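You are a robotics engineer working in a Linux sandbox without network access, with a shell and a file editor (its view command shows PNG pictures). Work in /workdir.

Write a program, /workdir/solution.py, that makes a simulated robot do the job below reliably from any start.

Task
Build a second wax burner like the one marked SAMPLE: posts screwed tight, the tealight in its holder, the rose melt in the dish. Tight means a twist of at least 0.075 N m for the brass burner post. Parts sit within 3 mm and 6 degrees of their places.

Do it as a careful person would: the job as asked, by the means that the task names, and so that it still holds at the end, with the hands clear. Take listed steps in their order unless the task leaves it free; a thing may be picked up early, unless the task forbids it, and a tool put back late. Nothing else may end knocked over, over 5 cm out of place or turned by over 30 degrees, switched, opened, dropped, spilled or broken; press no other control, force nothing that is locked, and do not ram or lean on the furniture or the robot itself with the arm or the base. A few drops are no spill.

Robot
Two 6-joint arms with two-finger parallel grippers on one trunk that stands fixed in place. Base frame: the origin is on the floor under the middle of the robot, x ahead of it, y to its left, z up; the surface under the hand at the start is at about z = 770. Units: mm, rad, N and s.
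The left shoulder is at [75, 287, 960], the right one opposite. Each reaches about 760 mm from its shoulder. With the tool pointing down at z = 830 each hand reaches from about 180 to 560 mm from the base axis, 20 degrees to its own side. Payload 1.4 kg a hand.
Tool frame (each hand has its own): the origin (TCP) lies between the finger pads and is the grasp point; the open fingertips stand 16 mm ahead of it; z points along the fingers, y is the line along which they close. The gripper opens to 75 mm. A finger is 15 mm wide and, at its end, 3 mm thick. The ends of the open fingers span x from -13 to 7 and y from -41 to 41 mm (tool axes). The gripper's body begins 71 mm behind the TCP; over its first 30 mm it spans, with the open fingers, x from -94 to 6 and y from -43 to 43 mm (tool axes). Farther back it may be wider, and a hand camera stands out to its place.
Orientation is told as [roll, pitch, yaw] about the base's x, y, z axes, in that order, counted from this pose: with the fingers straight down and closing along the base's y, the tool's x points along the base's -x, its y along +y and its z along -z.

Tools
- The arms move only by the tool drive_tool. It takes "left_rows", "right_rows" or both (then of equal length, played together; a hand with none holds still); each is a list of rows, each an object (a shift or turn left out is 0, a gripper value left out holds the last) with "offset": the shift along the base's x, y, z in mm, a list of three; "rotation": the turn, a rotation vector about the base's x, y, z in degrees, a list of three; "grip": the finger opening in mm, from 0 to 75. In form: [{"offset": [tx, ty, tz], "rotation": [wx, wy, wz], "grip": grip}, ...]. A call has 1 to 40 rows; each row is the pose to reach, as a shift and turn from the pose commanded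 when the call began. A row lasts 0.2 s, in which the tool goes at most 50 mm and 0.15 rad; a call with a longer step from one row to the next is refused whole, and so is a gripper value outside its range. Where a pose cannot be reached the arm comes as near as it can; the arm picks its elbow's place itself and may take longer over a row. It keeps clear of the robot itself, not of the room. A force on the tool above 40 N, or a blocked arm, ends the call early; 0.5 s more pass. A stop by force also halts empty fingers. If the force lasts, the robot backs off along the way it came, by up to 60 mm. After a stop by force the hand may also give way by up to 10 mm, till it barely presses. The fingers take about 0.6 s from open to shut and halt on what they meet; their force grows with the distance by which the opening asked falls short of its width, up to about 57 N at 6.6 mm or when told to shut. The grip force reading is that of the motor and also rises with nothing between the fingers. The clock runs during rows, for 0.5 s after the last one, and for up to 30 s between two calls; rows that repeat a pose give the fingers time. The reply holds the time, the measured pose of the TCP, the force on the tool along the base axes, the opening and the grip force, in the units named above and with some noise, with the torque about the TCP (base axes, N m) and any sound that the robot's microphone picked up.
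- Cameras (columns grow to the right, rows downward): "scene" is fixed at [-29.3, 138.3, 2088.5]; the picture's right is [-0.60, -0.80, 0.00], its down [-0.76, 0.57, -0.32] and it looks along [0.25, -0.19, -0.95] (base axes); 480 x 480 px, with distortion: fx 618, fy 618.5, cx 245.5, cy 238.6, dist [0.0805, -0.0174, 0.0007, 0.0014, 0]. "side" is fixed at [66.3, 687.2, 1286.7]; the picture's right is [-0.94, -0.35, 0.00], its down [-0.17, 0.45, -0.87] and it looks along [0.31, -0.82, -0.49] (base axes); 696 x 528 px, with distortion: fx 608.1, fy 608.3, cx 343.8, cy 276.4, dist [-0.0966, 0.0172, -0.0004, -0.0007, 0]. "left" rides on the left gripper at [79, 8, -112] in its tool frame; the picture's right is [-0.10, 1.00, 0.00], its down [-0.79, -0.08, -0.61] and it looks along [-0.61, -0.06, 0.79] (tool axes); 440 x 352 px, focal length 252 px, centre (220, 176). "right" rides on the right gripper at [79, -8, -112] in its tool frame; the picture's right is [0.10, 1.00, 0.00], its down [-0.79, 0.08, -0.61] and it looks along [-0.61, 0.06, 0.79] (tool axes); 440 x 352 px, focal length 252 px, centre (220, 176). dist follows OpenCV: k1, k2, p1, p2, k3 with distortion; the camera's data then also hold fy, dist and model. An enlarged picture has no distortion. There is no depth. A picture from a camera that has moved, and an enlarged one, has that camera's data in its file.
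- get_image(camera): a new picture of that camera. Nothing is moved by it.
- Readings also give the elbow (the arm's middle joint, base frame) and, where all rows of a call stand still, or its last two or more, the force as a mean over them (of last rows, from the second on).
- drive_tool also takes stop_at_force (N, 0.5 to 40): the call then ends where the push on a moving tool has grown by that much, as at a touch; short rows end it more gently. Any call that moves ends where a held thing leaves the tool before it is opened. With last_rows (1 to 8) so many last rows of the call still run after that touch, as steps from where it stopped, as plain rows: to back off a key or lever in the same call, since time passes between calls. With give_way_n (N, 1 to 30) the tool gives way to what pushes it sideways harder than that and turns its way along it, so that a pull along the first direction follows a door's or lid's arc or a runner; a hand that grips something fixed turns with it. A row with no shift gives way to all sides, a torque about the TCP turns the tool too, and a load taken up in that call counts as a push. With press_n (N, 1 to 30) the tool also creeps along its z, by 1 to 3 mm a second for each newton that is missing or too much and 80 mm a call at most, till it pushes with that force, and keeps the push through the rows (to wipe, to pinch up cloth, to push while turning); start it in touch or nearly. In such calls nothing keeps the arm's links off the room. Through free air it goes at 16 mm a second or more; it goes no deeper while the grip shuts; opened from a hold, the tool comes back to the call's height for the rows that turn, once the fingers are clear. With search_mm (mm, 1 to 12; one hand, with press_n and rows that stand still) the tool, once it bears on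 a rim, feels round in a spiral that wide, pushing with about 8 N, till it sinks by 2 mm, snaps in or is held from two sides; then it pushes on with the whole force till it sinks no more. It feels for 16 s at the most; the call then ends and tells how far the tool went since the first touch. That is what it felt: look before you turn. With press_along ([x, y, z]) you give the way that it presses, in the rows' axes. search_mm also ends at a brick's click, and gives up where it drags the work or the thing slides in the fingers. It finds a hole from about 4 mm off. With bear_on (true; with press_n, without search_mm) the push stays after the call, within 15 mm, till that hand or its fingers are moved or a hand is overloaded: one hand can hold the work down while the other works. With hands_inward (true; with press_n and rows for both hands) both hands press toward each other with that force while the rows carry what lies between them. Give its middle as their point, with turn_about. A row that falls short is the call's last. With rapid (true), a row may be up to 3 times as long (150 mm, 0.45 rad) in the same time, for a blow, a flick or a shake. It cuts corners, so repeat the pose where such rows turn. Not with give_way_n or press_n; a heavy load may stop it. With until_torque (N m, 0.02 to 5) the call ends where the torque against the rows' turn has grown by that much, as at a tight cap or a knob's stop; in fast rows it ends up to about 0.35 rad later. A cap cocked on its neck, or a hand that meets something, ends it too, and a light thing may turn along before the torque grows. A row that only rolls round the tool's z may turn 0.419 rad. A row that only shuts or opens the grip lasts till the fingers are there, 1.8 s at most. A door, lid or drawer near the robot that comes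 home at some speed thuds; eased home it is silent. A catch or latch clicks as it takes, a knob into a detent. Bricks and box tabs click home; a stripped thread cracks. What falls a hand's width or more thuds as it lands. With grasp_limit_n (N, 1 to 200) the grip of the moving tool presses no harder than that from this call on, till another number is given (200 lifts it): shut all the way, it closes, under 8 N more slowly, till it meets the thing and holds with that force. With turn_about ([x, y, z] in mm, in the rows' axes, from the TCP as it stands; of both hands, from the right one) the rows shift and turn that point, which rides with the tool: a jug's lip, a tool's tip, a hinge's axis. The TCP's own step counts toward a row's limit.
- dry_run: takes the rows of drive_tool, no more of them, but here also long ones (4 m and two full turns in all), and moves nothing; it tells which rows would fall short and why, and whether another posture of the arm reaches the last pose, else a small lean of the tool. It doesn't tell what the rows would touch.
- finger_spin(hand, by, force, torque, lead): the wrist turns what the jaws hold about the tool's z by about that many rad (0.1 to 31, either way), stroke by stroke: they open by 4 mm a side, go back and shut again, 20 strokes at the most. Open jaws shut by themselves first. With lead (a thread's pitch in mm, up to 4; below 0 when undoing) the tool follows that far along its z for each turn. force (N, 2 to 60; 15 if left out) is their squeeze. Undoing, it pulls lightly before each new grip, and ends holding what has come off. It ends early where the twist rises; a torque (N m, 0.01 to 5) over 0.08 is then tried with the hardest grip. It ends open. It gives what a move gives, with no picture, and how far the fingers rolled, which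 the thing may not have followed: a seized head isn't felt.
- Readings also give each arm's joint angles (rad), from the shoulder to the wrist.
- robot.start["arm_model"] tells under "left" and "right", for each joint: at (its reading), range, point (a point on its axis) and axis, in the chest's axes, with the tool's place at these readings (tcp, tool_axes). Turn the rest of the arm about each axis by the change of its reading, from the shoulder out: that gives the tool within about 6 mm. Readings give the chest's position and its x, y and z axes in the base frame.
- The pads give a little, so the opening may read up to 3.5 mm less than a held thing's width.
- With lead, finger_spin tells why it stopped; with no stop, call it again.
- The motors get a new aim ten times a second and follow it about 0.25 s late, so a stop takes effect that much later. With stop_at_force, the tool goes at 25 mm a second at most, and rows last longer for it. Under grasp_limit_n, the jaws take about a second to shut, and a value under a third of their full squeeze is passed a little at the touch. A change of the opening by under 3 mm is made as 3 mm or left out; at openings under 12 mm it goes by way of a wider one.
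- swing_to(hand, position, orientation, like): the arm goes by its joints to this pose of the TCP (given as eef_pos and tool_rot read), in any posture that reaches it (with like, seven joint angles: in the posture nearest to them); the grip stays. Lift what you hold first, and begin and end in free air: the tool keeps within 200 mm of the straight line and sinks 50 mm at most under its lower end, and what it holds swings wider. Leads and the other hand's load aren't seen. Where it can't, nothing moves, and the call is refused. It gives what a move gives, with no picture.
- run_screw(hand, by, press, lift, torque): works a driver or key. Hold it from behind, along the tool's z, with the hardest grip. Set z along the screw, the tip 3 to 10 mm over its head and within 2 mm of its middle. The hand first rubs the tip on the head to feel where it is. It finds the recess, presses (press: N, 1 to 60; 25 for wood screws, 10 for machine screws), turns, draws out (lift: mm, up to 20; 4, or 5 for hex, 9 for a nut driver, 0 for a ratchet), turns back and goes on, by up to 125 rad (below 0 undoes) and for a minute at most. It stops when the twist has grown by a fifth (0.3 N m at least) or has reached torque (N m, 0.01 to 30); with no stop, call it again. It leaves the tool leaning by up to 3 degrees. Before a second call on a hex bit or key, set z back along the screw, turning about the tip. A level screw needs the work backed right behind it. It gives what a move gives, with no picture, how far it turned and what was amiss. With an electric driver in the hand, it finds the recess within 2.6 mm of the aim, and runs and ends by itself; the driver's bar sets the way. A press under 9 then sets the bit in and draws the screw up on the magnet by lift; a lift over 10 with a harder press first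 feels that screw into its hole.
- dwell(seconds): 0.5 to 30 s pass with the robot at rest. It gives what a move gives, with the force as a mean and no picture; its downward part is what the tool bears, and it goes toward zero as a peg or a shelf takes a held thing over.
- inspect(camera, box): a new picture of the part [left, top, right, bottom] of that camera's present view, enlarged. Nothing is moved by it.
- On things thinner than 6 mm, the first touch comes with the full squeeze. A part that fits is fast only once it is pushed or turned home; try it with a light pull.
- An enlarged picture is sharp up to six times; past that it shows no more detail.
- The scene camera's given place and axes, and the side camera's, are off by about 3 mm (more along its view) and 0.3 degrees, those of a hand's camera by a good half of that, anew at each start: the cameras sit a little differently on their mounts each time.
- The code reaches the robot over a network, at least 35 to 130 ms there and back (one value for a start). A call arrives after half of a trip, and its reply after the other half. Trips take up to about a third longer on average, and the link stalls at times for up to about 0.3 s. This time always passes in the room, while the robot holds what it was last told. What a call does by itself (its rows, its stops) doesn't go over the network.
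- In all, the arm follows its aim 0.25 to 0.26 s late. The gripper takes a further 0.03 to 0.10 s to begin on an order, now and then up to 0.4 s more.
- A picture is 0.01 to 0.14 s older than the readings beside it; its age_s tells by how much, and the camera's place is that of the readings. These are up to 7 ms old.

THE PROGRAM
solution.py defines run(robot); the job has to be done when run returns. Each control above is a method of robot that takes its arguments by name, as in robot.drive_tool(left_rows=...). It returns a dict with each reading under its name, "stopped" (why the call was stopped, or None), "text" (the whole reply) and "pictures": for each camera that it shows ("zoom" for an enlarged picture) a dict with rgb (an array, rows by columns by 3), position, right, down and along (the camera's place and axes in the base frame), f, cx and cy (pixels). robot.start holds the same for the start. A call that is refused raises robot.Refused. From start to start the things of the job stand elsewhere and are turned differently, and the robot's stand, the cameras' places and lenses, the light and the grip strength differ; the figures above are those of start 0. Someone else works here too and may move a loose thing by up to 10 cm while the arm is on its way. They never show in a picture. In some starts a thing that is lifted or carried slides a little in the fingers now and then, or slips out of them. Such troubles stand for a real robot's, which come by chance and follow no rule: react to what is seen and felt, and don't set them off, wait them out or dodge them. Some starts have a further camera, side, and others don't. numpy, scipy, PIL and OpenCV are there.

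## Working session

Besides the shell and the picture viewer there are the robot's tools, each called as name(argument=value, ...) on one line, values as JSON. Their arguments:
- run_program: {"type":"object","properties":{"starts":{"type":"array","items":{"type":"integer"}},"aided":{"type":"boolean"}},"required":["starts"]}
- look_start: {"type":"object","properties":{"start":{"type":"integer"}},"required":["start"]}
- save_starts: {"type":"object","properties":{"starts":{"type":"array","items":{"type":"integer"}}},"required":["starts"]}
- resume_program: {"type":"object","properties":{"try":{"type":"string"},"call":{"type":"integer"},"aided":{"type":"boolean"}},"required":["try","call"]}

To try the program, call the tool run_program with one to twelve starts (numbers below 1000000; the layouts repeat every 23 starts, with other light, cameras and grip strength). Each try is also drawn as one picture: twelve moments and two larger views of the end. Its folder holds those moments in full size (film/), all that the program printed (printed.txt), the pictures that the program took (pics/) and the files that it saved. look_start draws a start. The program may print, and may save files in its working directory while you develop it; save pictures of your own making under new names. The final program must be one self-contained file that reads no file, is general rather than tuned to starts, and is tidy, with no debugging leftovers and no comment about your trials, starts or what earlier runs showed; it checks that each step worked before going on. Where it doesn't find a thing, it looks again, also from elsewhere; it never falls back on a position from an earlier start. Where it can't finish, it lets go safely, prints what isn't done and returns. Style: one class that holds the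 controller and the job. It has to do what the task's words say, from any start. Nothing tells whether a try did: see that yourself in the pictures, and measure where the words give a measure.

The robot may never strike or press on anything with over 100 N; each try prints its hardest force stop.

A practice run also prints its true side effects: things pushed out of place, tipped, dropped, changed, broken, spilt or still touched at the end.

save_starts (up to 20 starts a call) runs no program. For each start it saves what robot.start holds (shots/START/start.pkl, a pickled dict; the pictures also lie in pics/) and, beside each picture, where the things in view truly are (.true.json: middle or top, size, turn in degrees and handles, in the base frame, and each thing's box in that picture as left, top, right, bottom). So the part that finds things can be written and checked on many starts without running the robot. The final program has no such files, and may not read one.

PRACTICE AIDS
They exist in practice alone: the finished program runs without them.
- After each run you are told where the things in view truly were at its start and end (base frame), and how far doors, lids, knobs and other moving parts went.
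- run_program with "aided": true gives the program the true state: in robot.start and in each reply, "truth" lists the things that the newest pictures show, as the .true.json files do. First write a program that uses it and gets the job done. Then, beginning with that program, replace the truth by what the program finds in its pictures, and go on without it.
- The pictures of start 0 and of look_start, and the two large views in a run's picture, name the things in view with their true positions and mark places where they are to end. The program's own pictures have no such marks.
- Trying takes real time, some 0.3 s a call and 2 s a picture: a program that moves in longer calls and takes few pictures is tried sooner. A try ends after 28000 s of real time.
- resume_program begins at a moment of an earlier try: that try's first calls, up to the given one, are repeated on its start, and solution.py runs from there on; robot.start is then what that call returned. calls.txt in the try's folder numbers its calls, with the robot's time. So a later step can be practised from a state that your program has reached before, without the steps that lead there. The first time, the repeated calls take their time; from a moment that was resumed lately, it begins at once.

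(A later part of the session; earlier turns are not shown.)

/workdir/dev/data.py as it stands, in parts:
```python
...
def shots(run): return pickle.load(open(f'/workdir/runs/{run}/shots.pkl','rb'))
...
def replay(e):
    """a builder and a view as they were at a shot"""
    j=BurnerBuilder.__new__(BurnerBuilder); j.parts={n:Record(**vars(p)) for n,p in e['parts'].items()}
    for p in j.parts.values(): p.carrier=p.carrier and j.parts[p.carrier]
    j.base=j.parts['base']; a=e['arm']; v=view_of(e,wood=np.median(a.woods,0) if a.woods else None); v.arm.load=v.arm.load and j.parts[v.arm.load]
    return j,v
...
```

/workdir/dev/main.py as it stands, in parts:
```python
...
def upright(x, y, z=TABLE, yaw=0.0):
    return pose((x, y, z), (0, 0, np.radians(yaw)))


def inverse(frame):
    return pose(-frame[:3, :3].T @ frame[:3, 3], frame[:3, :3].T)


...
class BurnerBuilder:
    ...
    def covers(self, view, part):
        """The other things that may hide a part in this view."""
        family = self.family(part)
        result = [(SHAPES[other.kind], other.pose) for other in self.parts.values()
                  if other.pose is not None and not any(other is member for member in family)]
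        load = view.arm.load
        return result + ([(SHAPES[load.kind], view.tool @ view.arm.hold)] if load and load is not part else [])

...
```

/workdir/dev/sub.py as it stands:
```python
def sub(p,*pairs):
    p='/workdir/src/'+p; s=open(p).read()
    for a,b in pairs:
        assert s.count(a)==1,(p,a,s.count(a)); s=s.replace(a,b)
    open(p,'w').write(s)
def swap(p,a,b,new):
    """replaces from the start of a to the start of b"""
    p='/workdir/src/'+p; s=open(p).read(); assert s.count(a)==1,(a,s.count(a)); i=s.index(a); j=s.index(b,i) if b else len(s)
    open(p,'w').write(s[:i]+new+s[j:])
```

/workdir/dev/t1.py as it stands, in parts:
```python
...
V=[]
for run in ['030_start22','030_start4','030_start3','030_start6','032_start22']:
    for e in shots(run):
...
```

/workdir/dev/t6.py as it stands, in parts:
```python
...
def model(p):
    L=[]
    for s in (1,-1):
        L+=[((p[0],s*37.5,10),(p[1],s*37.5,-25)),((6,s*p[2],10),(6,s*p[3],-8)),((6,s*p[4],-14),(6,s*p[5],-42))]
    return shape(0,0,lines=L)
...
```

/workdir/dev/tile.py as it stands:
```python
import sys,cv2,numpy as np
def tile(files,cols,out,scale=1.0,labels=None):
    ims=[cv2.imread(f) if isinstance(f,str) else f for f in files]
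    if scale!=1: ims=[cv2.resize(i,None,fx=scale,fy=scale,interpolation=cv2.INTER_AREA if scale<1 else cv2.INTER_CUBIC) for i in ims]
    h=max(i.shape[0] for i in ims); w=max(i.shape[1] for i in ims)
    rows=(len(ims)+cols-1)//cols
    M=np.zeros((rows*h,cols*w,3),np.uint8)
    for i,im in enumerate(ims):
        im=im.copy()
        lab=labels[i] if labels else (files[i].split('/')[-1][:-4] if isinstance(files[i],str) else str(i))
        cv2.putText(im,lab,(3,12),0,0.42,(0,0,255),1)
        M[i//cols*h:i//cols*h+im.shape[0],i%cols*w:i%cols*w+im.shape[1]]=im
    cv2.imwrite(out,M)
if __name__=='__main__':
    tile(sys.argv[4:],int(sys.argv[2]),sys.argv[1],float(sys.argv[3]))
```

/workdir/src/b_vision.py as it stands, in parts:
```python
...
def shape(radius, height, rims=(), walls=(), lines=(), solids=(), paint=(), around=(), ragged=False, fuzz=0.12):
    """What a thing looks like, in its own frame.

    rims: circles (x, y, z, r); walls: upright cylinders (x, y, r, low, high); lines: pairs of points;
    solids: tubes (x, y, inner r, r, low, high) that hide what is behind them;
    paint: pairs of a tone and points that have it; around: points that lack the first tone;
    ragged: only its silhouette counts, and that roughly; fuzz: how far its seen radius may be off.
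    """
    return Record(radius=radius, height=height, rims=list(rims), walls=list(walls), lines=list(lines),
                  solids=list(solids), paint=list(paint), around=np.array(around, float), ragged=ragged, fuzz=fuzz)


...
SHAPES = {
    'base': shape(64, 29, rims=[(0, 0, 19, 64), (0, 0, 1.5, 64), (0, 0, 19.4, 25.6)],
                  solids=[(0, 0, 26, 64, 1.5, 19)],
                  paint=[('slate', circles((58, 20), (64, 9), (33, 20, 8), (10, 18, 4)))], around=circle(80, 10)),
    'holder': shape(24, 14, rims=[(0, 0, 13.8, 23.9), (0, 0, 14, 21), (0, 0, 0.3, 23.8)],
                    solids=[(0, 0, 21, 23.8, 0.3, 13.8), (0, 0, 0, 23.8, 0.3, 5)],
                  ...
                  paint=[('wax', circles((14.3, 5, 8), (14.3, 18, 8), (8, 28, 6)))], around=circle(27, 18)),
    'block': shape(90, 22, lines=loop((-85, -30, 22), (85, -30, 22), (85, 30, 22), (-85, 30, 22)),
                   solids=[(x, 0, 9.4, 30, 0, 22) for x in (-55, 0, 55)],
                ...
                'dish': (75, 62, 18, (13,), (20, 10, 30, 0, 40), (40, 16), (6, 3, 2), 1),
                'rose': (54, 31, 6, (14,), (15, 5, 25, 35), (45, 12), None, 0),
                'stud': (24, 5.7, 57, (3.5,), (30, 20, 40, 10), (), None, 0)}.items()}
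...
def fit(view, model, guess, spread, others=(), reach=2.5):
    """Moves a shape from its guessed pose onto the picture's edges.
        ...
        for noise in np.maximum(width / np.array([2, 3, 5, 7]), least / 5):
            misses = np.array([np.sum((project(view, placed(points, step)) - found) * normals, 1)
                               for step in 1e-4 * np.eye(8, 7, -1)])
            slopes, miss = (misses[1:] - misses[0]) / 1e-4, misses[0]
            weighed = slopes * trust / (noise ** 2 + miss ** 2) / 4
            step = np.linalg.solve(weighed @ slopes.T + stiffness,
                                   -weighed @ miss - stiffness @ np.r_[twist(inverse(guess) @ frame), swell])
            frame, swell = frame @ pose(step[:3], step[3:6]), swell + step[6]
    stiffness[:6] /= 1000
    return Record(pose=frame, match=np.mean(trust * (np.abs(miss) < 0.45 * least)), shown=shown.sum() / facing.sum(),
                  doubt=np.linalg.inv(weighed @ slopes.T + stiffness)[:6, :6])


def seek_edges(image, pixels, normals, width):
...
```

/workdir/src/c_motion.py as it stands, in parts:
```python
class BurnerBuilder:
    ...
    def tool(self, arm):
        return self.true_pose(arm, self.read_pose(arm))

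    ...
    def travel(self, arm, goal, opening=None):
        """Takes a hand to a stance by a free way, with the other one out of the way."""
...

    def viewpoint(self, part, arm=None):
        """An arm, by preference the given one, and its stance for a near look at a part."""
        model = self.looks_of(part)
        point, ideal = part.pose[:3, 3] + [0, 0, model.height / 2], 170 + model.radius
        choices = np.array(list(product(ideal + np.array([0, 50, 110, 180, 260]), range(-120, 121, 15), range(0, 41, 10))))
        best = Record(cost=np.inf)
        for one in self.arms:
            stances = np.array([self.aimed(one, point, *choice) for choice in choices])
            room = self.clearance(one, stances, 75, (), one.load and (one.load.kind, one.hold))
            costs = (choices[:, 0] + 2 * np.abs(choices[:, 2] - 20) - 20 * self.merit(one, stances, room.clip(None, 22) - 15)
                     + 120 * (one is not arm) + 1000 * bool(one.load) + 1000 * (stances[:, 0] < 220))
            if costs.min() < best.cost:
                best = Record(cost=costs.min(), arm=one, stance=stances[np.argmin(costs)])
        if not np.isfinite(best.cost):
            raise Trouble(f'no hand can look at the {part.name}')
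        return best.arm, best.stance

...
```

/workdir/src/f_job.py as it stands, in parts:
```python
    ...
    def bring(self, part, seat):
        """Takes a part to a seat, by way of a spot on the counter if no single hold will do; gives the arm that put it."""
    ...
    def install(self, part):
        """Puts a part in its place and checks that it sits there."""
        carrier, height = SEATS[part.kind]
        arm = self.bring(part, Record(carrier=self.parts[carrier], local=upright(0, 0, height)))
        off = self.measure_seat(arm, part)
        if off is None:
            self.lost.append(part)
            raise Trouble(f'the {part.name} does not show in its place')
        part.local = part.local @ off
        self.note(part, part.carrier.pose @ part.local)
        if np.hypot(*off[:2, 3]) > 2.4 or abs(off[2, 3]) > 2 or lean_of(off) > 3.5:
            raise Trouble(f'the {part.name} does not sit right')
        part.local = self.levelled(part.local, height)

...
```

```bash
cd /workdir; grep -n -A12 "Where each part belongs" src/b_vision.py src/a_geometry.py | cut -c1-200; cat dev/hook.py dev/data.py dev/pk2.py dev/hist.py dev/mock.py dev/plantest.py
```

```text
src/b_vision.py:89:# Where each part belongs: the part that carries it, and the height of its foot there.
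src/b_vision.py-90-SEATS = {'holder': ('base', 16.0), 'post': ('base', 20.0), 'tealight': ('holder', 5.0), 'ring': ('base', 105.0),
src/b_vision.py-91-         'dish': ('ring', -0.4), 'rose': ('dish', 4.0)}
src/b_vision.py-92-THREAD, PITCH, STUD_TOP = 4.0, 1.0, 28.6
src/b_vision.py-93-# How each part is handled. opening: of the fingers before they take it; width: between them; force: their squeeze;
src/b_vision.py-94-# heights: above its foot, where they may take it; tilts: of the hand; stages: the heights above its seat at which
src/b_vision.py-95-# the hand looks and corrects on the way down; sway: the height from which it circles, the depth to which it presses
src/b_vision.py-96-# and the circle's radius; surround: the height of what stands round it in its seat. The first choices are the best.
src/b_vision.py-97-HANDLING = {kind: Record(**dict(zip(('opening', 'width', 'force', 'heights', 'tilts', 'stages', 'sway', 'surround'), values)))
src/b_vision.py-98-            for kind, values in {
src/b_vision.py-99-                'holder': (68, 48, 25, (7,), (20, 10, 30, 0, 40), (40, 13), (8, 5, 2.5), 4),
src/b_vision.py-100-                'post': (36, 15, 57, (60, 42, 78), (30, 20, 40, 10, 50), (31, 18), (8, 7, 2.5), 0),
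src/b_vision.py-101-                'tealight': (58, 38, 6, (9.5, 12), (3, 15, 28, 40), (112, 50, 17), None, 9),

import builtins, pickle, os, sys, traceback
sys.path.append('/workdir/dev')
np.set_printoptions(precision=2, suppress=True, linewidth=170)
def say(*a):
    with open('log.txt', 'a') as f: builtins.print(*a, file=f)
START = int(os.getcwd().split('start')[-1]) if 'start' in os.getcwd() else int(os.environ.get('START', 0))
class Spy:
    """keeps every picture with the truth beside it"""
    def __init__(s, robot): s.robot = robot; s.start = robot.start; s.shots = []; s.moves = []; s.tag = ''; s.job = None; s.calls = 0; s.truth = robot.start.get('truth')
    def __getattr__(s, name):
        f = getattr(s.robot, name)
        if name == 'Refused': return f
        def call(**k):
            r = f(**k); s.calls += 1
            if name == 'drive_tool': s.moves.append((s.calls, k, {a: b for a, b in r.items() if a != 'pictures'}))
            if name in ('get_image', 'inspect'):
                arm = [a for a in s.job.arms if a.name == k['camera']]; s.truth = r.get('truth')
                s.shots.append(dict(call=s.calls, cam=k['camera'], tag=s.tag, pic=list(r['pictures'].values())[0], truth=r.get('truth'),
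                    arm=arm and Record(**{**vars(arm[0]), 'load': arm[0].load and arm[0].load.name, 'woods': list(arm[0].woods)}), parts={n: Record(**{**vars(p), 'carrier': p.carrier and p.carrier.name}) for n, p in s.job.parts.items()}))
            return r
        return call
    def save(s): pickle.dump(s.moves, open('moves.pkl', 'wb')); pickle.dump(s.shots, open('shots.pkl', 'wb'))
import pickle,glob,sys,os,numpy as np,cv2
sys.path.append('/workdir/dev')
from tile import tile
np.set_printoptions(precision=2,suppress=True,linewidth=170)
def shots(run): return pickle.load(open(f'/workdir/runs/{run}/shots.pkl','rb'))
def bgr(e): return e['pic']['rgb'][:,:,::-1].copy()
def show(ims,cols=4,scale=1.,labels=None): tile(ims,cols,'/workdir/dev/t.png',scale,labels)
import main as M
from main import *
def start_of(run): return int(run.split('start')[1])
def view_of(e,errors=None,wood=None):
    arm=Record(**vars(e['arm']))
    if errors is not None:
        arm.errors=errors
    j=BurnerBuilder.__new__(BurnerBuilder)
    read=j.camera_of(e['pic'])@inverse(arm.mount); tool=j.true_pose(arm,read)
    v=make_view(e['pic'],tool@arm.eye,tool,arm.opening); v.tool=tool; v.read=read; v.arm=arm; v.rgb=e['pic']['rgb']
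    v.wood=wood if wood is not None else arm.wood if getattr(arm,'wood',None) is not None else wood_tone(v)
    return v
NAMES={'base':'slate burner base','ring':'wooden burner ring','dish':'melting dish','holder':'tealight holder','tealight':'tealight','rose':'wax rose melt','post':'brass burner post','block':'post block','sample':'sample wax burner'}
def truths(L):
    out={}
    for e in L:
        for t in e['truth'] or []:
            for k,n in NAMES.items():
                if t['name']==n: out.setdefault(k,{})[tuple(t['centre'])]=upright(*t['centre'][:2],t['foot_top_z'][0],t['yaw']+(90 if k in('base','ring','sample') else 0))
    return {k:list(v.values()) for k,v in out.items()}
def draw(v,things,z=2,mask=True):
    im=cv2.resize(v.rgb[:,:,::-1],None,fx=z,fy=z,interpolation=cv2.INTER_CUBIC); eye=v.camera[:3,3]
    for m,f in things:
        P=carry(f,outline(m,carry(inverse(f),eye))[0]); P=P[~hidden(P,eye,things)]
        for u in (project(v,P)+.5)*z-.5: cv2.circle(im,(int(round(u[0])),int(round(u[1]))),1 if z>1 else 0,(0,255,0),-1)
    if mask: cv2.drawContours(im,cv2.findContours(cv2.resize(v.free.astype(np.uint8),None,fx=z,fy=z),cv2.RETR_LIST,cv2.CHAIN_APPROX_NONE)[0],-1,(255,255,0),1)
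    return im
RUNS=sorted(os.path.basename(p) for p in glob.glob('/workdir/runs/014_*'))
def replay(e):
    """a builder and a view as they were at a shot"""
    j=BurnerBuilder.__new__(BurnerBuilder); j.parts={n:Record(**vars(p)) for n,p in e['parts'].items()}
    for p in j.parts.values(): p.carrier=p.carrier and j.parts[p.carrier]
    j.base=j.parts['base']; a=e['arm']; v=view_of(e,wood=np.median(a.woods,0) if a.woods else None); v.arm.load=v.arm.load and j.parts[v.arm.load]
    return j,v
def shot(L,c): return [e for e in L if e['call']==c][0]
from data import *
ims=[]; lab=[]
for a in sys.argv[1:]:
    run,cs=a.split(':'); L=shots(run)
    for c in map(int,cs.split(',')):
        e=shot(L,c); j,v=replay(e); tag=e['tag']; s=e.get('seen'); things=[]
        if 'things' in e: things=[(SHAPES[k],f) for k,f in e['things']]
        elif tag.startswith('held'): things=[(SHAPES[tag[5:]],v.tool@e['guess'])]
        elif tag: things=[(j.looks_of(j.parts[tag]) if tag in j.parts else SHAPES[tag],s.pose if s else e['guess'])]
        if 'seat' in e: things.append((SHAPES[e['seat'][0].split()[0]],e['seat'][1]))
        ims.append(cv2.resize(draw(v,things,1),(440,352))); lab.append(f"{run[-3:]} {c} {tag} {'%.2f'%s.score if s else ''}")
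show(ims,min(3,len(ims)),1.,lab)
from data import *
name=sys.argv[1]
for run in sys.argv[2:]:
    last=None; out=[]; prev=0
    for e in shots(run):
        b=[t for t in e['truth'] or [] if t['name']==NAMES[name]]
        if b:
            s='%d,%d,%d'%tuple(b[0]['centre'])
            if s!=last: out.append('%d>%d:%s'%(prev,e['call'],s))
            last=s; prev=e['call']
    print(run,*out)
"""kinematic stand-in for the robot, to catch crashes offline"""
import sys,os,pickle,numpy as np,runpy,time
from scipy.spatial.transform import Rotation as Ro
from core import *
class Robot:
    class Refused(Exception): pass
    def __init__(s,n):
        s.start=pickle.load(open(f'/workdir/shots/{n%23}/start.pkl','rb')); s.r={k:v for k,v in s.start.items() if k!='pictures'}
        s.T={h:read_pose(s.r,h) for h in('left','right')}; s.M={h:inv(s.T[h])@cam_pose(s.start['pictures'][h]) for h in s.T}; s.t=0;s.n=0
    def drive_tool(s,left_rows=None,right_rows=None,**k):
        h='left' if left_rows else 'right'; rows=left_rows or right_rows; A=s.T[h]; last=A; assert len(rows)<=40
        for w in rows:
            B=pose(A[:3,3]+w.get('offset',[0,0,0]),rot(np.radians(w.get('rotation',[0,0,0])))@A[:3,:3])
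            assert np.linalg.norm(B[:3,3]-last[:3,3])<=50 and np.linalg.norm(rotvec(B[:3,:3]@last[:3,:3].T))<=.15; last=B
            if 'grip' in w: s.r[h+'_opening']=w['grip']
        s.T[h]=last; s.t+=.2*len(rows)+.6; s.n+=1
        s.r[h+'_eef_pos']=last[:3,3]; s.r[h+'_tool_rot']=Ro.from_matrix(last[:3,:3]@DOWN).as_euler('xyz'); s.r['stopped']=None; s.r['clock']=s.t
        return dict(s.r)
    def get_image(s,camera):
        p=dict(s.start['pictures'][camera]); C=s.T[camera]@s.M[camera]; p.update(position=C[:3,3],right=C[:3,0],down=C[:3,1],along=C[:3,2]); return dict(pictures={camera:p},truth=[])
    def inspect(s,camera,box):
        assert min(box)>=0 and box[2]<=440 and box[3]<=352
        return dict(pictures={'zoom':s.get_image(camera)['pictures'][camera]},truth=[])
if __name__=='__main__':
    os.makedirs('/tmp/mock',exist_ok=True); os.chdir('/tmp/mock')
    for n in map(int,sys.argv[1:]):
        os.environ['START']=str(n); open('log.txt','w'); r=Robot(n); t=time.time(); runpy.run_path('/workdir/solution.py')['run'](r); sys.stdout.write(f'{n} robot {r.t:.0f}s calls {r.n} cpu {time.time()-t:.1f}\n')
from data import *
import mock,time
from reach2 import things
def setup(n):
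    j=BurnerBuilder(mock.Robot(n)); T=things(n)
    for t in T:
        for k,nm in NAMES.items():
            if t['name']==nm and k!='post': j.parts[k].pose=upright(*t['centre'][:2],770,t['yaw']+(90 if k in('base','ring','sample') else 0))
    miss=[n for n,p in j.parts.items() if p.pose is None and p.kind!='post']
    for i,h in enumerate(BLOCK_HOLES,1): p=j.parts[f'post {i}']; p.carrier,p.local=j.parts['block'],h
    j.find_camera_mount=lambda a:None; j.search=lambda *a,**k:None; j.calibrate=lambda *a:True
    if miss: return j,miss
    j.note(j.parts['block'],j.parts['block'].pose); j.get_bearings(); return j,miss
if __name__=='__main__':
  for n in map(int,sys.argv[1:]):
    t0=time.time(); j,miss=setup(n)
    if miss: print(n,'missing',miss); continue
    j.work=j.choose_work_spot(); B=j.blockers(j.work[:3,3]); out=f'{n:2d} {j.base.pose[:2,3].astype(int)}>{j.work[:2,3].astype(int)} '
    def tr(p,seat,tag=''):
        global out
        pl=j.plan_transfer(p,seat)
        if pl is None: out+=f'{p.name}:NONE '; return False
        s=j.stance_on(p.pose,pl.turn,pl.hold); out+=f'{tag}{p.name[:2]}:{pl.arm.name[0]}{s[4]:.0f}/{pl.merit:.0f} '
        p.carrier,p.local=seat.carrier,seat.local; j.note(p,j.place_of(seat)); return True
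    j.bring=lambda p,s: tr(p,s,'~')
    try:
        for p in B:
            if p.kind in FOOTPRINTS: out+=f'[{p.name} blocks] '
            else: j.set_aside(p,[p.pose])
        sh=(j.work-j.base.pose)[:3,3]
        if np.linalg.norm(sh)>10: pl=j.plan_drag(sh); out+=f'drag:{pl.arm.name[0]}/{pl.merit:.0f} '; j.note(j.base,pose(sh)@j.base.pose)
        def inst(name):
            p=j.parts[name]; seat=Record(carrier=j.parts[SEATS[name][0]],local=upright(0,0,SEATS[name][1]))
            if j.plan_transfer(p,seat) is None: j.set_aside(p,[p.pose,j.place_of(seat)],seat)
            tr(p,seat)
        inst('holder')
        for stud in STUDS:
            seat=Record(carrier=j.base,local=upright(*stud,20)); posts=j.riders(j.parts['block'])
            p=max([(j.plan_transfer(p,seat),p) for p in posts],key=lambda a:a[0].merit if a[0] else -99)[1]
            if tr(p,seat): pl=j.plan_strokes(p); out+=f'({pl.arm.name[0]}{pl.stroke}) '
        for name in('tealight','ring','dish','rose'): inst(name)
    except Trouble as e: out+=str(e)
    print(out,'%.0fs'%(time.time()-t0),flush=True)
```

```bash
cd /workdir/dev; cat > /tmp/e.py <<'EOF'
from sub import *
sub('b_vision.py',
("""    'block': shape(90, 22,""","""    'rose foot': shape(14.5, 6, rims=[(0, 0, 0.2, 14.5)], walls=[(0, 0, 14.5, 1, 4)], fuzz=0.2,
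                       solids=[(0, 0, 0, 14.4, 0.2, 5), (0, 0, 0, 15.8, 9, 26)]),
    'block': shape(90, 22,"""),
("""    stiffness[:6] /= 1000
""","""    stiffness[:6] /= 1000
    if model.ragged:
        foot = fit(view, SHAPES['rose foot'], frame, spread, others, 2)
        frame = foot.pose if foot.match > 0.6 and foot.shown > 0.5 else frame
"""),
("'rose': (54, 31, 6,","'rose': (45, 31, 6,"),
("ragged: only its silhouette counts, and that roughly;","ragged: it is known by its rough silhouette, then by its round foot;"))
sub('c_motion.py',
("def viewpoint(self, part, arm=None):","def viewpoint(self, part, arm=None, tilt=20):"),
("2 * np.abs(choices[:, 2] - 20)","4 * np.abs(choices[:, 2] - tilt)"))
sub('f_job.py',
("""        arm = self.bring(part, Record(carrier=self.parts[carrier], local=upright(0, 0, height)))
""","""        carrier = self.parts[carrier]
        middle = -carrier.local[:2, 3] @ carrier.local[:2, :2] / 2 if part.kind == 'rose' else (0, 0)
        arm = self.bring(part, Record(carrier=carrier, local=upright(*middle, height)))
        if part.kind == 'rose':
            arm, stance = self.viewpoint(carrier, arm, 0)
            self.travel(arm, stance, 75)
"""))
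EOF
PYTHONPATH=. python3 /tmp/e.py; ./mk job; cat > t9.py <<'EOF'
from data import *
L=shots('032_start22')
for e in L:
    if e['tag']=='held rose':
        j,v=replay(e); g=v.tool@e['guess']
        s=fit(v,SHAPES['rose'],g,(1.3,.7,1.3,.3,1,.01),j.covers(v,j.parts['rose']),3); f=fit(v,SHAPES['rose foot'],s.pose,(1.3,.7,1.3,.3,1,.01),j.covers(v,j.parts['rose']),2)
        print(e['call'],(inverse(v.tool)@s.pose)[:3,3],e['guess'][:3,3],s.match,f.match,f.shown)
EOF
python3 t9.py
```

```text
1733 solution.py
136 [ 4.78 -0.18 26.48] [ 4.08 -0.18 27.09] 0.97619045 0.8693319 1.0
140 [ 4.78 -0.26 26.5 ] [ 4.07 -0.27 26.97] 0.88095236 0.8333333 1.0
144 [ 4.75 -0.19 26.58] [ 4.02 -0.25 26.75] 0.71428573 0.72266775 1.0
```

run_program(starts=[230,231,232,235,237,238,239,240,241,243,244,245], aided=true)

```text
start 230: the program ran to its end; ended at 1762 s after 865 calls; force stops 0; side effects: none; picture: runs/033_start230/film.png
truly, at the start (base frame, mm): slate burner base middle [434.0, -13.0, 784.0], turned -1.0 degrees; tealight holder middle [306.0, -213.0, 777.0], turned 171.0 degrees; tealight middle [335.0, -394.0, 778.0], turned 141.0 degrees; wooden burner ring middle [435.0, -230.0, 776.0], turned -97.0 degrees; melting dish middle [304.0, 49.0, 782.0], turned -73.0 degrees; wax rose melt middle [361.0, 286.0, 787.0], turned -61.0 degrees; brass burner post middle [574.0, 99.0, 824.0], turned -99.0 degrees; brass burner post middle [565.0, 45.0, 824.0], turned -99.0 degrees; brass burner post middle [557.0, -9.0, 824.0], turned -99.0 degrees; post block middle [565.0, 45.0, 781.0], turned -99.0 degrees; small candle box middle [618.0, 40.0, 1147.0], turned -92.0 degrees; small candle box middle [628.0, 140.0, 1147.0], turned -95.0 degrees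; small candle box middle [618.0, 230.0, 1147.0], turned -85.0 degrees; sample wax burner middle [632.0, -230.0, 846.0], turned -90.0 degrees; small candle box middle [628.0, 320.0, 1147.0], turned -90.0 degrees; six-petal silicone mould middle [628.0, -400.0, 1119.0], turned 90.0 degrees
truly, at the end (base frame, mm): slate burner base middle [355.0, -78.0, 784.0], turned -30.0 degrees; tealight holder middle [355.0, -77.0, 793.0], turned 160.0 degrees; tealight middle [355.0, -78.0, 799.0], turned -139.0 degrees; wooden burner ring middle [355.0, -77.0, 881.0], turned -30.0 degrees; melting dish middle [356.0, -79.0, 887.0], turned -63.0 degrees; wax rose melt middle [356.0, -79.0, 896.0], turned -109.0 degrees; brass burner post middle [309.0, -77.0, 838.0], turned -161.0 degrees; brass burner post middle [378.0, -38.0, 838.0], turned -179.0 degrees; brass burner post middle [377.0, -118.0, 838.0], turned -21.0 degrees; measuring jug middle [415.0, -582.0, 830.0], turned 70.0 degrees; six-petal silicone mould middle [628.0, -400.0, 1119.0], turned 90.0 degrees; nine-petal silicone mould middle [628.0, -510.0, 1119.0], turned 120.0 degrees; small candle box middle [628.0, 320.0, 1147.0], turned -90.0 degrees; top hutch drawer middle [427.0, -300.0, 604.0], slid to 0.0 (shut 0.0, open 368.0); small candle box middle [618.0, 230.0, 1147.0], turned -85.0 degrees; sample wax burner middle [632.0, -230.0, 846.0], turned -90.0 degrees
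truly, parts that move: top hutch drawer slides from 0 (shut) to 368 (open) mm: 0 at the start, 0 to 0 on the way, 0 at the end; middle hutch drawer slides from 0 (shut) to 368 (open) mm: 0 at the start, 0 to 0 on the way, 0 at the end; left hutch door turns from 0 (shut) to 108 (open) degrees: 0 at the start, 0 to 0 on the way, 0 at the end

start 231: the program ran to its end; ended at 729 s after 389 calls; force stops 0; side effects: none; picture: runs/033_start231/film.png
truly, at the start (base frame, mm): slate burner base middle [470.0, 59.0, 784.0], turned 101.0 degrees; tealight holder middle [396.0, -128.0, 777.0], turned -20.0 degrees; tealight middle [553.0, -251.0, 778.0], turned 162.0 degrees; wooden burner ring middle [523.0, -111.0, 776.0], turned -88.0 degrees; melting dish middle [453.0, 200.0, 782.0], turned -64.0 degrees; wax rose melt middle [371.0, 374.0, 787.0], turned -64.0 degrees; brass burner post middle [618.0, 321.0, 824.0], turned -97.0 degrees; brass burner post middle [611.0, 267.0, 824.0], turned -97.0 degrees; brass burner post middle [604.0, 212.0, 824.0], turned -97.0 degrees; measuring jug middle [465.0, -482.0, 830.0], turned 70.0 degrees; post block middle [611.0, 267.0, 781.0], turned -97.0 degrees; small candle box middle [668.0, 330.0, 1147.0], turned -85.0 degrees; small candle box middle [678.0, 240.0, 1147.0], turned -95.0 degrees; small candle box middle [668.0, 140.0, 1147.0], turned -92.0 degrees; nine-petal silicone mould middle [678.0, -410.0, 1119.0], turned 120.0 degrees; four-petal silicone mould middle [678.0, -530.0, 1119.0], turned 150.0 degrees
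truly, at the end (base frame, mm): slate burner base middle [389.0, 65.0, 784.0], turned 84.0 degrees; tealight holder middle [389.0, 61.0, 796.0], turned -3.0 degrees; tealight middle [553.0, -251.0, 778.0], turned 162.0 degrees; wooden burner ring middle [523.0, -111.0, 776.0], turned -88.0 degrees; melting dish middle [453.0, 200.0, 782.0], turned -64.0 degrees; wax rose melt middle [371.0, 374.0, 787.0], turned -64.0 degrees; brass burner post middle [618.0, 321.0, 824.0], turned -97.0 degrees; brass burner post middle [611.0, 267.0, 824.0], turned -97.0 degrees; brass burner post middle [604.0, 212.0, 824.0], turned -97.0 degrees; post block middle [611.0, 267.0, 781.0], turned -97.0 degrees; measuring jug middle [465.0, -482.0, 830.0], turned 70.0 degrees; small candle box middle [678.0, 240.0, 1147.0], turned -95.0 degrees; small candle box middle [668.0, 140.0, 1147.0], turned -92.0 degrees; small candle box middle [668.0, 330.0, 1147.0], turned -85.0 degrees; small candle box middle [678.0, 420.0, 1147.0], turned -90.0 degrees; nine-petal silicone mould middle [678.0, -410.0, 1119.0], turned 120.0 degrees
truly, parts that move: top hutch drawer slides from 0 (shut) to 368 (open) mm: 0 at the start, 0 to 0 on the way, 0 at the end; middle hutch drawer slides from 0 (shut) to 368 (open) mm: 0 at the start, 0 to 0 on the way, 0 at the end

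start 232: the program ran to its end; ended at 734 s after 388 calls; force stops 0; side effects: none; picture: runs/033_start232/film.png
truly, at the start (base frame, mm): slate burner base middle [528.0, -26.0, 784.0], turned -141.0 degrees; tealight holder middle [325.0, -178.0, 777.0], turned 79.0 degrees; tealight middle [323.0, -16.0, 778.0], turned -71.0 degrees; wooden burner ring middle [438.0, -205.0, 776.0], turned -80.0 degrees; melting dish middle [346.0, 99.0, 782.0], turned -103.0 degrees; wax rose melt middle [594.0, 184.0, 787.0], turned 70.0 degrees; brass burner post middle [436.0, 263.0, 824.0], turned -92.0 degrees; brass burner post middle [434.0, 208.0, 824.0], turned -92.0 degrees; brass burner post middle [433.0, 154.0, 824.0], turned -92.0 degrees; post block middle [434.0, 208.0, 781.0], turned -92.0 degrees; small candle box middle [618.0, 40.0, 1147.0], turned -92.0 degrees; sample wax burner middle [632.0, -230.0, 846.0], turned -90.0 degrees
truly, at the end (base frame, mm): slate burner base middle [333.0, -36.0, 784.0], turned -136.0 degrees; tealight holder middle [335.0, -34.0, 796.0], turned 103.0 degrees; tealight middle [330.0, 208.0, 778.0], turned -41.0 degrees; wooden burner ring middle [438.0, -205.0, 776.0], turned -80.0 degrees; melting dish middle [346.0, 99.0, 782.0], turned -103.0 degrees; wax rose melt middle [594.0, 184.0, 787.0], turned 70.0 degrees; brass burner post middle [436.0, 263.0, 824.0], turned -92.0 degrees; brass burner post middle [434.0, 208.0, 824.0], turned -92.0 degrees; brass burner post middle [433.0, 154.0, 824.0], turned -92.0 degrees; measuring jug middle [414.0, -583.0, 830.0], turned 70.0 degrees; post block middle [434.0, 208.0, 781.0], turned -92.0 degrees; six-petal silicone mould middle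 [628.0, -400.0, 1119.0], turned 90.0 degrees; small candle box middle [628.0, 320.0, 1147.0], turned -90.0 degrees; nine-petal silicone mould middle [628.0, -510.0, 1119.0], turned 120.0 degrees; small candle box middle [618.0, 230.0, 1147.0], turned -85.0 degrees; top hutch drawer middle [427.0, -300.0, 604.0], slid to 0.0 (shut 0.0, open 368.0)
truly, parts that move: top hutch drawer slides from 0 (shut) to 368 (open) mm: 0 at the start, 0 to 0 on the way, 0 at the end; left hutch door turns from 0 (shut) to 108 (open) degrees: 0 at the start, 0 to 0 on the way, 0 at the end; middle hutch drawer slides from 0 (shut) to 368 (open) mm: 0 at the start, 0 to 0 on the way, 0 at the end

start 235: the program ran to its end; ended at 662 s after 356 calls; force stops 0; side effects: none; picture: runs/033_start235/film.png
truly, at the start (base frame, mm): slate burner base middle [448.0, 0.0, 784.0], turned 91.0 degrees; tealight holder middle [517.0, -400.0, 777.0], turned 27.0 degrees; tealight middle [537.0, -143.0, 778.0], turned 43.0 degrees; wooden burner ring middle [411.0, -234.0, 776.0], turned -76.0 degrees; melting dish middle [579.0, 120.0, 782.0], turned -54.0 degrees; wax rose melt middle [699.0, 149.0, 787.0], turned 44.0 degrees; brass burner post middle [441.0, 264.0, 824.0], turned -99.0 degrees; brass burner post middle [432.0, 210.0, 824.0], turned -99.0 degrees; brass burner post middle [424.0, 156.0, 824.0], turned -99.0 degrees; measuring jug middle [464.0, -583.0, 830.0], turned 70.0 degrees; post block middle [432.0, 210.0, 781.0], turned -99.0 degrees; small candle box middle [668.0, 230.0, 1147.0], turned -85.0 degrees; six-petal silicone mould middle [678.0, -400.0, 1119.0], turned 90.0 degrees; small candle box middle [678.0, 140.0, 1147.0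], turned -95.0 degrees; small candle box middle [668.0, 40.0, 1147.0], turned -92.0 degrees; small candle box middle [678.0, 320.0, 1147.0], turned -90.0 degrees
truly, at the end (base frame, mm): slate burner base middle [382.0, -48.0, 784.0], turned 107.0 degrees; tealight holder middle [385.0, -49.0, 796.0], turned 4.0 degrees; tealight middle [537.0, -143.0, 778.0], turned 43.0 degrees; wooden burner ring middle [411.0, -234.0, 776.0], turned -76.0 degrees; melting dish middle [579.0, 120.0, 782.0], turned -54.0 degrees; wax rose melt middle [699.0, 149.0, 787.0], turned 44.0 degrees; brass burner post middle [441.0, 264.0, 824.0], turned -99.0 degrees; brass burner post middle [432.0, 210.0, 824.0], turned -99.0 degrees; brass burner post middle [424.0, 156.0, 824.0], turned -99.0 degrees; measuring jug middle [464.0, -583.0, 830.0], turned 70.0 degrees; six-petal silicone mould middle [678.0, -400.0, 1119.0], turned 90.0 degrees; post block middle [432.0, 210.0, 781.0], turned -99.0 degrees; sample wax burner middle [682.0, -230.0, 846.0], turned -90.0 degrees; four-petal silicone mould middle [678.0, -630.0, 1119.0], turned 150.0 degrees; top hutch drawer middle [477.0, -300.0, 604.0], slid to 0.0 (shut 0.0, open 368.0)
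truly, parts that move: top hutch drawer slides from 0 (shut) to 368 (open) mm: 0 at the start, 0 to 0 on the way, 0 at the end; left hutch door turns from 0 (shut) to 108 (open) degrees: 0 at the start, 0 to 0 on the way, 0 at the end; middle hutch drawer slides from 0 (shut) to 368 (open) mm: 0 at the start, 0 to 0 on the way, 0 at the end

start 237: the simulator could not run this start; take another

start 238: the program ran to its end; ended at 1322 s after 633 calls; force stops 0; side effects: burner tealight is still touched; picture: runs/033_start238/film.png
truly, at the start (base frame, mm): slate burner base middle [412.0, -28.0, 784.0], turned -88.0 degrees; tealight holder middle [284.0, -23.0, 777.0], turned -58.0 degrees; tealight middle [319.0, -313.0, 778.0], turned -120.0 degrees; wooden burner ring middle [404.0, -193.0, 776.0], turned -85.0 degrees; melting dish middle [561.0, -73.0, 782.0], turned 59.0 degrees; wax rose melt middle [443.0, 163.0, 787.0], turned 131.0 degrees; brass burner post middle [581.0, 198.0, 824.0], turned -117.0 degrees; brass burner post middle [556.0, 150.0, 824.0], turned -117.0 degrees; brass burner post middle [531.0, 101.0, 824.0], turned -117.0 degrees; post block middle [556.0, 150.0, 781.0], turned -117.0 degrees; small candle box middle [628.0, 140.0, 1147.0], turned -95.0 degrees; small candle box middle [618.0, 230.0, 1147.0], turned -85.0 degrees; small candle box middle [618.0, 40.0, 1147.0], turned -92.0 degrees; sample wax burner middle [632.0, -230.0, 846.0], turned -90.0 degrees; small candle box middle [628.0, 320.0, 1147.0], turned -90.0 degrees; six-petal silicone mould middle [628.0, -400.0, 1119.0], turned 90.0 degrees
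truly, at the end (base frame, mm): slate burner base middle [369.0, 98.0, 784.0], turned -118.0 degrees; tealight holder middle [370.0, 98.0, 793.0], turned -84.0 degrees; tealight middle [330.0, -91.0, 793.0], turned -60.0 degrees; wooden burner ring middle [404.0, -193.0, 776.0], turned -85.0 degrees; melting dish middle [561.0, -73.0, 782.0], turned 59.0 degrees; wax rose melt middle [443.0, 163.0, 787.0], turned 131.0 degrees; brass burner post middle [331.0, 73.0, 838.0], turned -91.0 degrees; brass burner post middle [368.0, 144.0, 838.0], turned -132.0 degrees; brass burner post middle [410.0, 76.0, 838.0], turned -141.0 degrees; measuring jug middle [415.0, -582.0, 830.0], turned 70.0 degrees; top hutch drawer middle [427.0, -300.0, 604.0], slid to 0.0 (shut 0.0, open 368.0); post block middle [544.0, 149.0, 781.0], turned -119.0 degrees; sample wax burner middle [632.0, -230.0, 846.0], turned -90.0 degrees; six-petal silicone mould middle [628.0, -400.0, 1119.0], turned 90.0 degrees; nine-petal silicone mould middle [628.0, -510.0, 1119.0], turned 120.0 degrees; four-petal silicone mould middle [628.0, -630.0, 1119.0], turned 150.0 degrees
truly, parts that move: top hutch drawer slides from 0 (shut) to 368 (open) mm: 0 at the start, 0 to 0 on the way, 0 at the end; left hutch door turns from 0 (shut) to 108 (open) degrees: 0 at the start, 0 to 0 on the way, 0 at the end; middle hutch drawer slides from 0 (shut) to 368 (open) mm: 0 at the start, 0 to 0 on the way, 0 at the end

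start 239: the program ran to its end; ended at 702 s after 364 calls; force stops 0; side effects: none; picture: runs/033_start239/film.png
truly, at the start (base frame, mm): slate burner base middle [421.0, -89.0, 784.0], turned -97.0 degrees; tealight holder middle [458.0, -203.0, 777.0], turned 98.0 degrees; tealight middle [564.0, -108.0, 778.0], turned -16.0 degrees; wooden burner ring middle [437.0, -359.0, 776.0], turned -42.0 degrees; melting dish middle [452.0, 56.0, 782.0], turned 31.0 degrees; wax rose melt middle [300.0, 66.0, 787.0], turned -120.0 degrees; brass burner post middle [555.0, 108.0, 824.0], turned -82.0 degrees; brass burner post middle [563.0, 54.0, 824.0], turned -82.0 degrees; brass burner post middle [571.0, -1.0, 824.0], turned -82.0 degrees; post block middle [563.0, 54.0, 781.0], turned -82.0 degrees; small candle box middle [618.0, 180.0, 1147.0], turned -85.0 degrees; small candle box middle [628.0, 90.0, 1147.0], turned -95.0 degrees; small candle box middle [618.0, -10.0, 1147.0], turned -92.0 degrees; sample wax burner middle [632.0, -280.0, 846.0], turned -90.0 degrees
truly, at the end (base frame, mm): slate burner base middle [364.0, -106.0, 784.0], turned -109.0 degrees; tealight holder middle [367.0, -104.0, 796.0], turned 119.0 degrees; tealight middle [564.0, -108.0, 778.0], turned -16.0 degrees; wooden burner ring middle [437.0, -359.0, 776.0], turned -42.0 degrees; melting dish middle [452.0, 56.0, 782.0], turned 31.0 degrees; wax rose melt middle [300.0, 66.0, 787.0], turned -120.0 degrees; brass burner post middle [555.0, 108.0, 824.0], turned -82.0 degrees; brass burner post middle [563.0, 54.0, 824.0], turned -82.0 degrees; brass burner post middle [571.0, -1.0, 824.0], turned -82.0 degrees; six-petal silicone mould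 middle [628.0, -450.0, 1119.0], turned 90.0 degrees; measuring jug middle [415.0, -632.0, 830.0], turned 70.0 degrees; sample wax burner middle [632.0, -280.0, 846.0], turned -90.0 degrees; top hutch drawer middle [427.0, -350.0, 604.0], slid to 0.0 (shut 0.0, open 368.0); small candle box middle [618.0, 180.0, 1147.0], turned -85.0 degrees
truly, parts that move: top hutch drawer slides from 0 (shut) to 368 (open) mm: 0 at the start, 0 to 0 on the way, 0 at the end; middle hutch drawer slides from 0 (shut) to 368 (open) mm: 0 at the start, 0 to 0 on the way, 0 at the end

start 240: the program ran to its end; ended at 1832 s after 991 calls; force stops 0; side effects: burner melt is still touched; picture: runs/033_start240/film.png
truly, at the start (base frame, mm): slate burner base middle [421.0, -37.0, 784.0], turned -100.0 degrees; tealight holder middle [501.0, 97.0, 777.0], turned 66.0 degrees; tealight middle [391.0, -188.0, 778.0], turned -8.0 degrees; wooden burner ring middle [517.0, -235.0, 776.0], turned -86.0 degrees; melting dish middle [409.0, 98.0, 782.0], turned -87.0 degrees; wax rose melt middle [393.0, 225.0, 787.0], turned 138.0 degrees; brass burner post middle [662.0, 182.0, 824.0], turned -116.0 degrees; brass burner post middle [638.0, 133.0, 824.0], turned -116.0 degrees; brass burner post middle [614.0, 83.0, 824.0], turned -116.0 degrees; small candle box middle [668.0, 40.0, 1147.0], turned -92.0 degrees; sample wax burner middle [682.0, -230.0, 846.0], turned -90.0 degrees
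truly, at the end (base frame, mm): slate burner base middle [389.0, -55.0, 784.0], turned -109.0 degrees; tealight holder middle [389.0, -55.0, 793.0], turned 26.0 degrees; tealight middle [390.0, -56.0, 799.0], turned -47.0 degrees; wooden burner ring middle [389.0, -55.0, 881.0], turned -109.0 degrees; melting dish middle [390.0, -54.0, 887.0], turned -77.0 degrees; wax rose melt middle [397.0, -53.0, 896.0], turned 92.0 degrees; brass burner post middle [354.0, -85.0, 838.0], turned -58.0 degrees; brass burner post middle [380.0, -10.0, 838.0], turned -150.0 degrees; brass burner post middle [433.0, -70.0, 838.0], turned -45.0 degrees; measuring jug middle [465.0, -582.0, 830.0], turned 70.0 degrees; post block middle [623.0, 133.0, 781.0], turned -120.0 degrees; sample wax burner middle [682.0, -230.0, 846.0], turned -90.0 degrees; small candle box middle [668.0, 40.0, 1147.0], turned -92.0 degrees; top hutch drawer middle [477.0, -300.0, 604.0], slid to 0.0 (shut 0.0, open 368.0); small candle box middle [678.0, 140.0, 1147.0], turned -95.0 degrees; six-petal silicone mould middle [678.0, -400.0, 1119.0], turned 90.0 degrees
truly, parts that move: top hutch drawer slides from 0 (shut) to 368 (open) mm: 0 at the start, 0 to 0 on the way, 0 at the end; left hutch door turns from 0 (shut) to 108 (open) degrees: 0 at the start, 0 to 0 on the way, 0 at the end; middle hutch drawer slides from 0 (shut) to 368 (open) mm: 0 at the start, 0 to 0 on the way, 0 at the end

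start 241: the program ran to its end; ended at 1870 s after 979 calls; force stops 0; side effects: none; picture: runs/033_start241/film.png
truly, at the start (base frame, mm): slate burner base middle [416.0, -45.0, 784.0], turned -85.0 degrees; tealight holder middle [561.0, -99.0, 777.0], turned -124.0 degrees; tealight middle [349.0, -153.0, 778.0], turned -81.0 degrees; wooden burner ring middle [440.0, -261.0, 776.0], turned -90.0 degrees; melting dish middle [301.0, 86.0, 782.0], turned 175.0 degrees; wax rose melt middle [327.0, 189.0, 787.0], turned 72.0 degrees; brass burner post middle [483.0, 207.0, 824.0], turned -96.0 degrees; brass burner post middle [477.0, 152.0, 824.0], turned -96.0 degrees; brass burner post middle [472.0, 97.0, 824.0], turned -96.0 degrees; measuring jug middle [414.0, -583.0, 830.0], turned 70.0 degrees; post block middle [477.0, 152.0, 781.0], turned -96.0 degrees; small candle box middle [618.0, 230.0, 1147.0], turned -85.0 degrees; small candle box middle [628.0, 140.0, 1147.0], turned -95.0 degrees; small candle box middle [618.0, 40.0, 1147.0], turned -92.0 degrees; six-petal silicone mould middle [628.0, -400.0, 1119.0], turned 90.0 degrees; small candle box middle [628.0, 320.0, 1147.0], turned -90.0 degrees
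truly, at the end (base frame, mm): slate burner base middle [343.0, -3.0, 784.0], turned -118.0 degrees; tealight holder middle [343.0, -3.0, 793.0], turned -154.0 degrees; tealight middle [343.0, -3.0, 799.0], turned -18.0 degrees; wooden burner ring middle [343.0, -3.0, 881.0], turned 2.0 degrees; melting dish middle [342.0, -4.0, 887.0], turned -165.0 degrees; wax rose melt middle [55.0, -171.0, 63.0], turned 53.0 degrees; brass burner post middle [304.0, -28.0, 838.0], turned -88.0 degrees; brass burner post middle [341.0, 43.0, 838.0], turned 162.0 degrees; brass burner post middle [384.0, -24.0, 838.0], turned 92.0 degrees; measuring jug middle [414.0, -583.0, 830.0], turned 70.0 degrees; post block middle [472.0, 154.0, 781.0], turned -96.0 degrees; six-petal silicone mould middle [628.0, -400.0, 1119.0], turned 90.0 degrees; small candle box middle [618.0, 40.0, 1147.0], turned -92.0 degrees; top hutch drawer middle [427.0, -300.0, 604.0], slid to 0.0 (shut 0.0, open 368.0); small candle box middle [628.0, 140.0, 1147.0], turned -95.0 degrees; small candle box middle [618.0, 230.0, 1147.0], turned -85.0 degrees
truly, parts that move: top hutch drawer slides from 0 (shut) to 368 (open) mm: 0 at the start, 0 to 0 on the way, 0 at the end; middle hutch drawer slides from 0 (shut) to 368 (open) mm: 0 at the start, 0 to 0 on the way, 0 at the end; left hutch door turns from 0 (shut) to 108 (open) degrees: 0 at the start, 0 to 0 on the way, 0 at the end

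start 243: the program ran to its end; ended at 513 s after 289 calls; force stops 0; side effects: none; picture: runs/033_start243/film.png
truly, at the start (base frame, mm): slate burner base middle [547.0, 29.0, 784.0], turned -146.0 degrees; tealight holder middle [699.0, 17.0, 777.0], turned -93.0 degrees; tealight middle [470.0, -273.0, 778.0], turned -127.0 degrees; wooden burner ring middle [581.0, -215.0, 776.0], turned -4.0 degrees; melting dish middle [463.0, -151.0, 782.0], turned -1.0 degrees; wax rose melt middle [649.0, 271.0, 787.0], turned 84.0 degrees; brass burner post middle [524.0, 281.0, 824.0], turned -95.0 degrees; brass burner post middle [520.0, 226.0, 824.0], turned -95.0 degrees; brass burner post middle [515.0, 171.0, 824.0], turned -95.0 degrees; measuring jug middle [564.0, -533.0, 830.0], turned 70.0 degrees; post block middle [520.0, 226.0, 781.0], turned -95.0 degrees
truly, at the end (base frame, mm): slate burner base middle [486.0, -217.0, 784.0], turned -164.0 degrees; tealight holder middle [699.0, 17.0, 777.0], turned -93.0 degrees; tealight middle [460.0, -381.0, 778.0], turned -137.0 degrees; wooden burner ring middle [642.0, -341.0, 776.0], turned -20.0 degrees; melting dish middle [671.0, 147.0, 782.0], turned 60.0 degrees; wax rose melt middle [649.0, 271.0, 787.0], turned 84.0 degrees; brass burner post middle [524.0, 281.0, 824.0], turned -95.0 degrees; brass burner post middle [520.0, 226.0, 824.0], turned -95.0 degrees; brass burner post middle [515.0, 171.0, 824.0], turned -95.0 degrees; measuring jug middle [564.0, -533.0, 830.0], turned 70.0 degrees; post block middle [520.0, 226.0, 781.0], turned -95.0 degrees; top hutch drawer middle [577.0, -250.0, 604.0], slid to 0.0 (shut 0.0, open 368.0)
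truly, parts that move: top hutch drawer slides from 0 (shut) to 368 (open) mm: 0 at the start, 0 to 0 on the way, 0 at the end; middle hutch drawer slides from 0 (shut) to 368 (open) mm: 0 at the start, 0 to 0 on the way, 0 at the end

start 244: the program ran to its end; ended at 849 s after 482 calls; force stops 0; side effects: none; picture: runs/033_start244/film.png
truly, at the start (base frame, mm): slate burner base middle [587.0, -173.0, 784.0], turned -94.0 degrees; tealight holder middle [438.0, -73.0, 777.0], turned 176.0 degrees; tealight middle [398.0, -217.0, 778.0], turned -78.0 degrees; wooden burner ring middle [440.0, -341.0, 776.0], turned -111.0 degrees; melting dish middle [319.0, 3.0, 782.0], turned -72.0 degrees; wax rose melt middle [402.0, 156.0, 787.0], turned -159.0 degrees; brass burner post middle [487.0, 155.0, 824.0], turned -92.0 degrees; brass burner post middle [485.0, 100.0, 824.0], turned -92.0 degrees; brass burner post middle [483.0, 45.0, 824.0], turned -92.0 degrees; small candle box middle [618.0, -60.0, 1147.0], turned -92.0 degrees; post block middle [485.0, 100.0, 781.0], turned -92.0 degrees; small candle box middle [628.0, 40.0, 1147.0], turned -95.0 degrees; sample wax burner middle [632.0, -330.0, 846.0], turned -90.0 degrees; small candle box middle [628.0, 220.0, 1147.0], turned -90.0 degrees
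truly, at the end (base frame, mm): slate burner base middle [341.0, -129.0, 784.0], turned -35.0 degrees; tealight holder middle [321.0, 2.0, 789.0], turned 77.0 degrees; tealight middle [313.0, -313.0, 778.0], turned -88.0 degrees; wooden burner ring middle [440.0, -341.0, 776.0], turned -111.0 degrees; melting dish middle [319.0, 3.0, 782.0], turned -72.0 degrees; wax rose melt middle [402.0, 156.0, 787.0], turned -159.0 degrees; brass burner post middle [487.0, 155.0, 824.0], turned -92.0 degrees; brass burner post middle [485.0, 100.0, 824.0], turned -92.0 degrees; brass burner post middle [483.0, 45.0, 824.0], turned -92.0 degrees; post block middle [485.0, 100.0, 781.0], turned -92.0 degrees; small candle box middle [618.0, -60.0, 1147.0], turned -92.0 degrees; small candle box middle [628.0, 40.0, 1147.0], turned -95.0 degrees; small candle box middle [618.0, 130.0, 1147.0], turned -85.0 degrees; small candle box middle [628.0, 220.0, 1147.0], turned -90.0 degrees; sample wax burner middle [632.0, -330.0, 846.0], turned -90.0 degrees
truly, parts that move: top hutch drawer slides from 0 (shut) to 368 (open) mm: 0 at the start, 0 to 0 on the way, 0 at the end; left hutch door turns from 0 (shut) to 108 (open) degrees: 0 at the start, 0 to 0 on the way, 0 at the end; middle hutch drawer slides from 0 (shut) to 368 (open) mm: 0 at the start, 0 to 0 on the way, 0 at the end

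start 245: the program ran to its end; ended at 1655 s after 840 calls; force stops 0; side effects: none; picture: runs/033_start245/film.png
truly, at the start (base frame, mm): slate burner base middle [546.0, -92.0, 784.0], turned -43.0 degrees; tealight holder middle [377.0, -115.0, 777.0], turned -82.0 degrees; tealight middle [321.0, -371.0, 778.0], turned 106.0 degrees; wooden burner ring middle [364.0, -252.0, 776.0], turned -82.0 degrees; melting dish middle [331.0, 74.0, 782.0], turned -60.0 degrees; wax rose melt middle [523.0, 38.0, 787.0], turned -141.0 degrees; brass burner post middle [423.0, 194.0, 824.0], turned -89.0 degrees; brass burner post middle [425.0, 139.0, 824.0], turned -89.0 degrees; brass burner post middle [426.0, 84.0, 824.0], turned -89.0 degrees; small candle box middle [618.0, -10.0, 1147.0], turned -92.0 degrees; post block middle [425.0, 139.0, 781.0], turned -89.0 degrees; sample wax burner middle [632.0, -280.0, 846.0], turned -90.0 degrees; small candle box middle [628.0, 270.0, 1147.0], turned -90.0 degrees; top hutch drawer middle [427.0, -350.0, 604.0], slid to 0.0 (shut 0.0, open 368.0)
truly, at the end (base frame, mm): slate burner base middle [327.0, -50.0, 784.0], turned -123.0 degrees; tealight holder middle [328.0, -50.0, 793.0], turned -155.0 degrees; tealight middle [328.0, -49.0, 799.0], turned -132.0 degrees; wooden burner ring middle [328.0, -50.0, 881.0], turned -3.0 degrees; melting dish middle [329.0, -50.0, 887.0], turned -3.0 degrees; wax rose melt middle [329.0, -51.0, 896.0], turned -123.0 degrees; brass burner post middle [366.0, -76.0, 838.0], turned 99.0 degrees; brass burner post middle [330.0, -5.0, 838.0], turned 168.0 degrees; brass burner post middle [286.0, -71.0, 838.0], turned -101.0 degrees; measuring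 jug middle [415.0, -632.0, 830.0], turned 70.0 degrees; post block middle [419.0, 137.0, 781.0], turned -87.0 degrees; top hutch drawer middle [427.0, -350.0, 604.0], slid to 0.0 (shut 0.0, open 368.0); small candle box middle [628.0, 270.0, 1147.0], turned -90.0 degrees; sample wax burner middle [632.0, -280.0, 846.0], turned -90.0 degrees; small candle box middle [618.0, 180.0, 1147.0], turned -85.0 degrees
truly, parts that move: top hutch drawer slides from 0 (shut) to 368 (open) mm: 0 at the start, 0 to 0 on the way, 0 at the end; middle hutch drawer slides from 0 (shut) to 368 (open) mm: 0 at the start, 0 to 0 on the way, 0 at the end; left hutch door turns from 0 (shut) to 108 (open) degrees: 0 at the start, 0 to 0 on the way, 0 at the end
```

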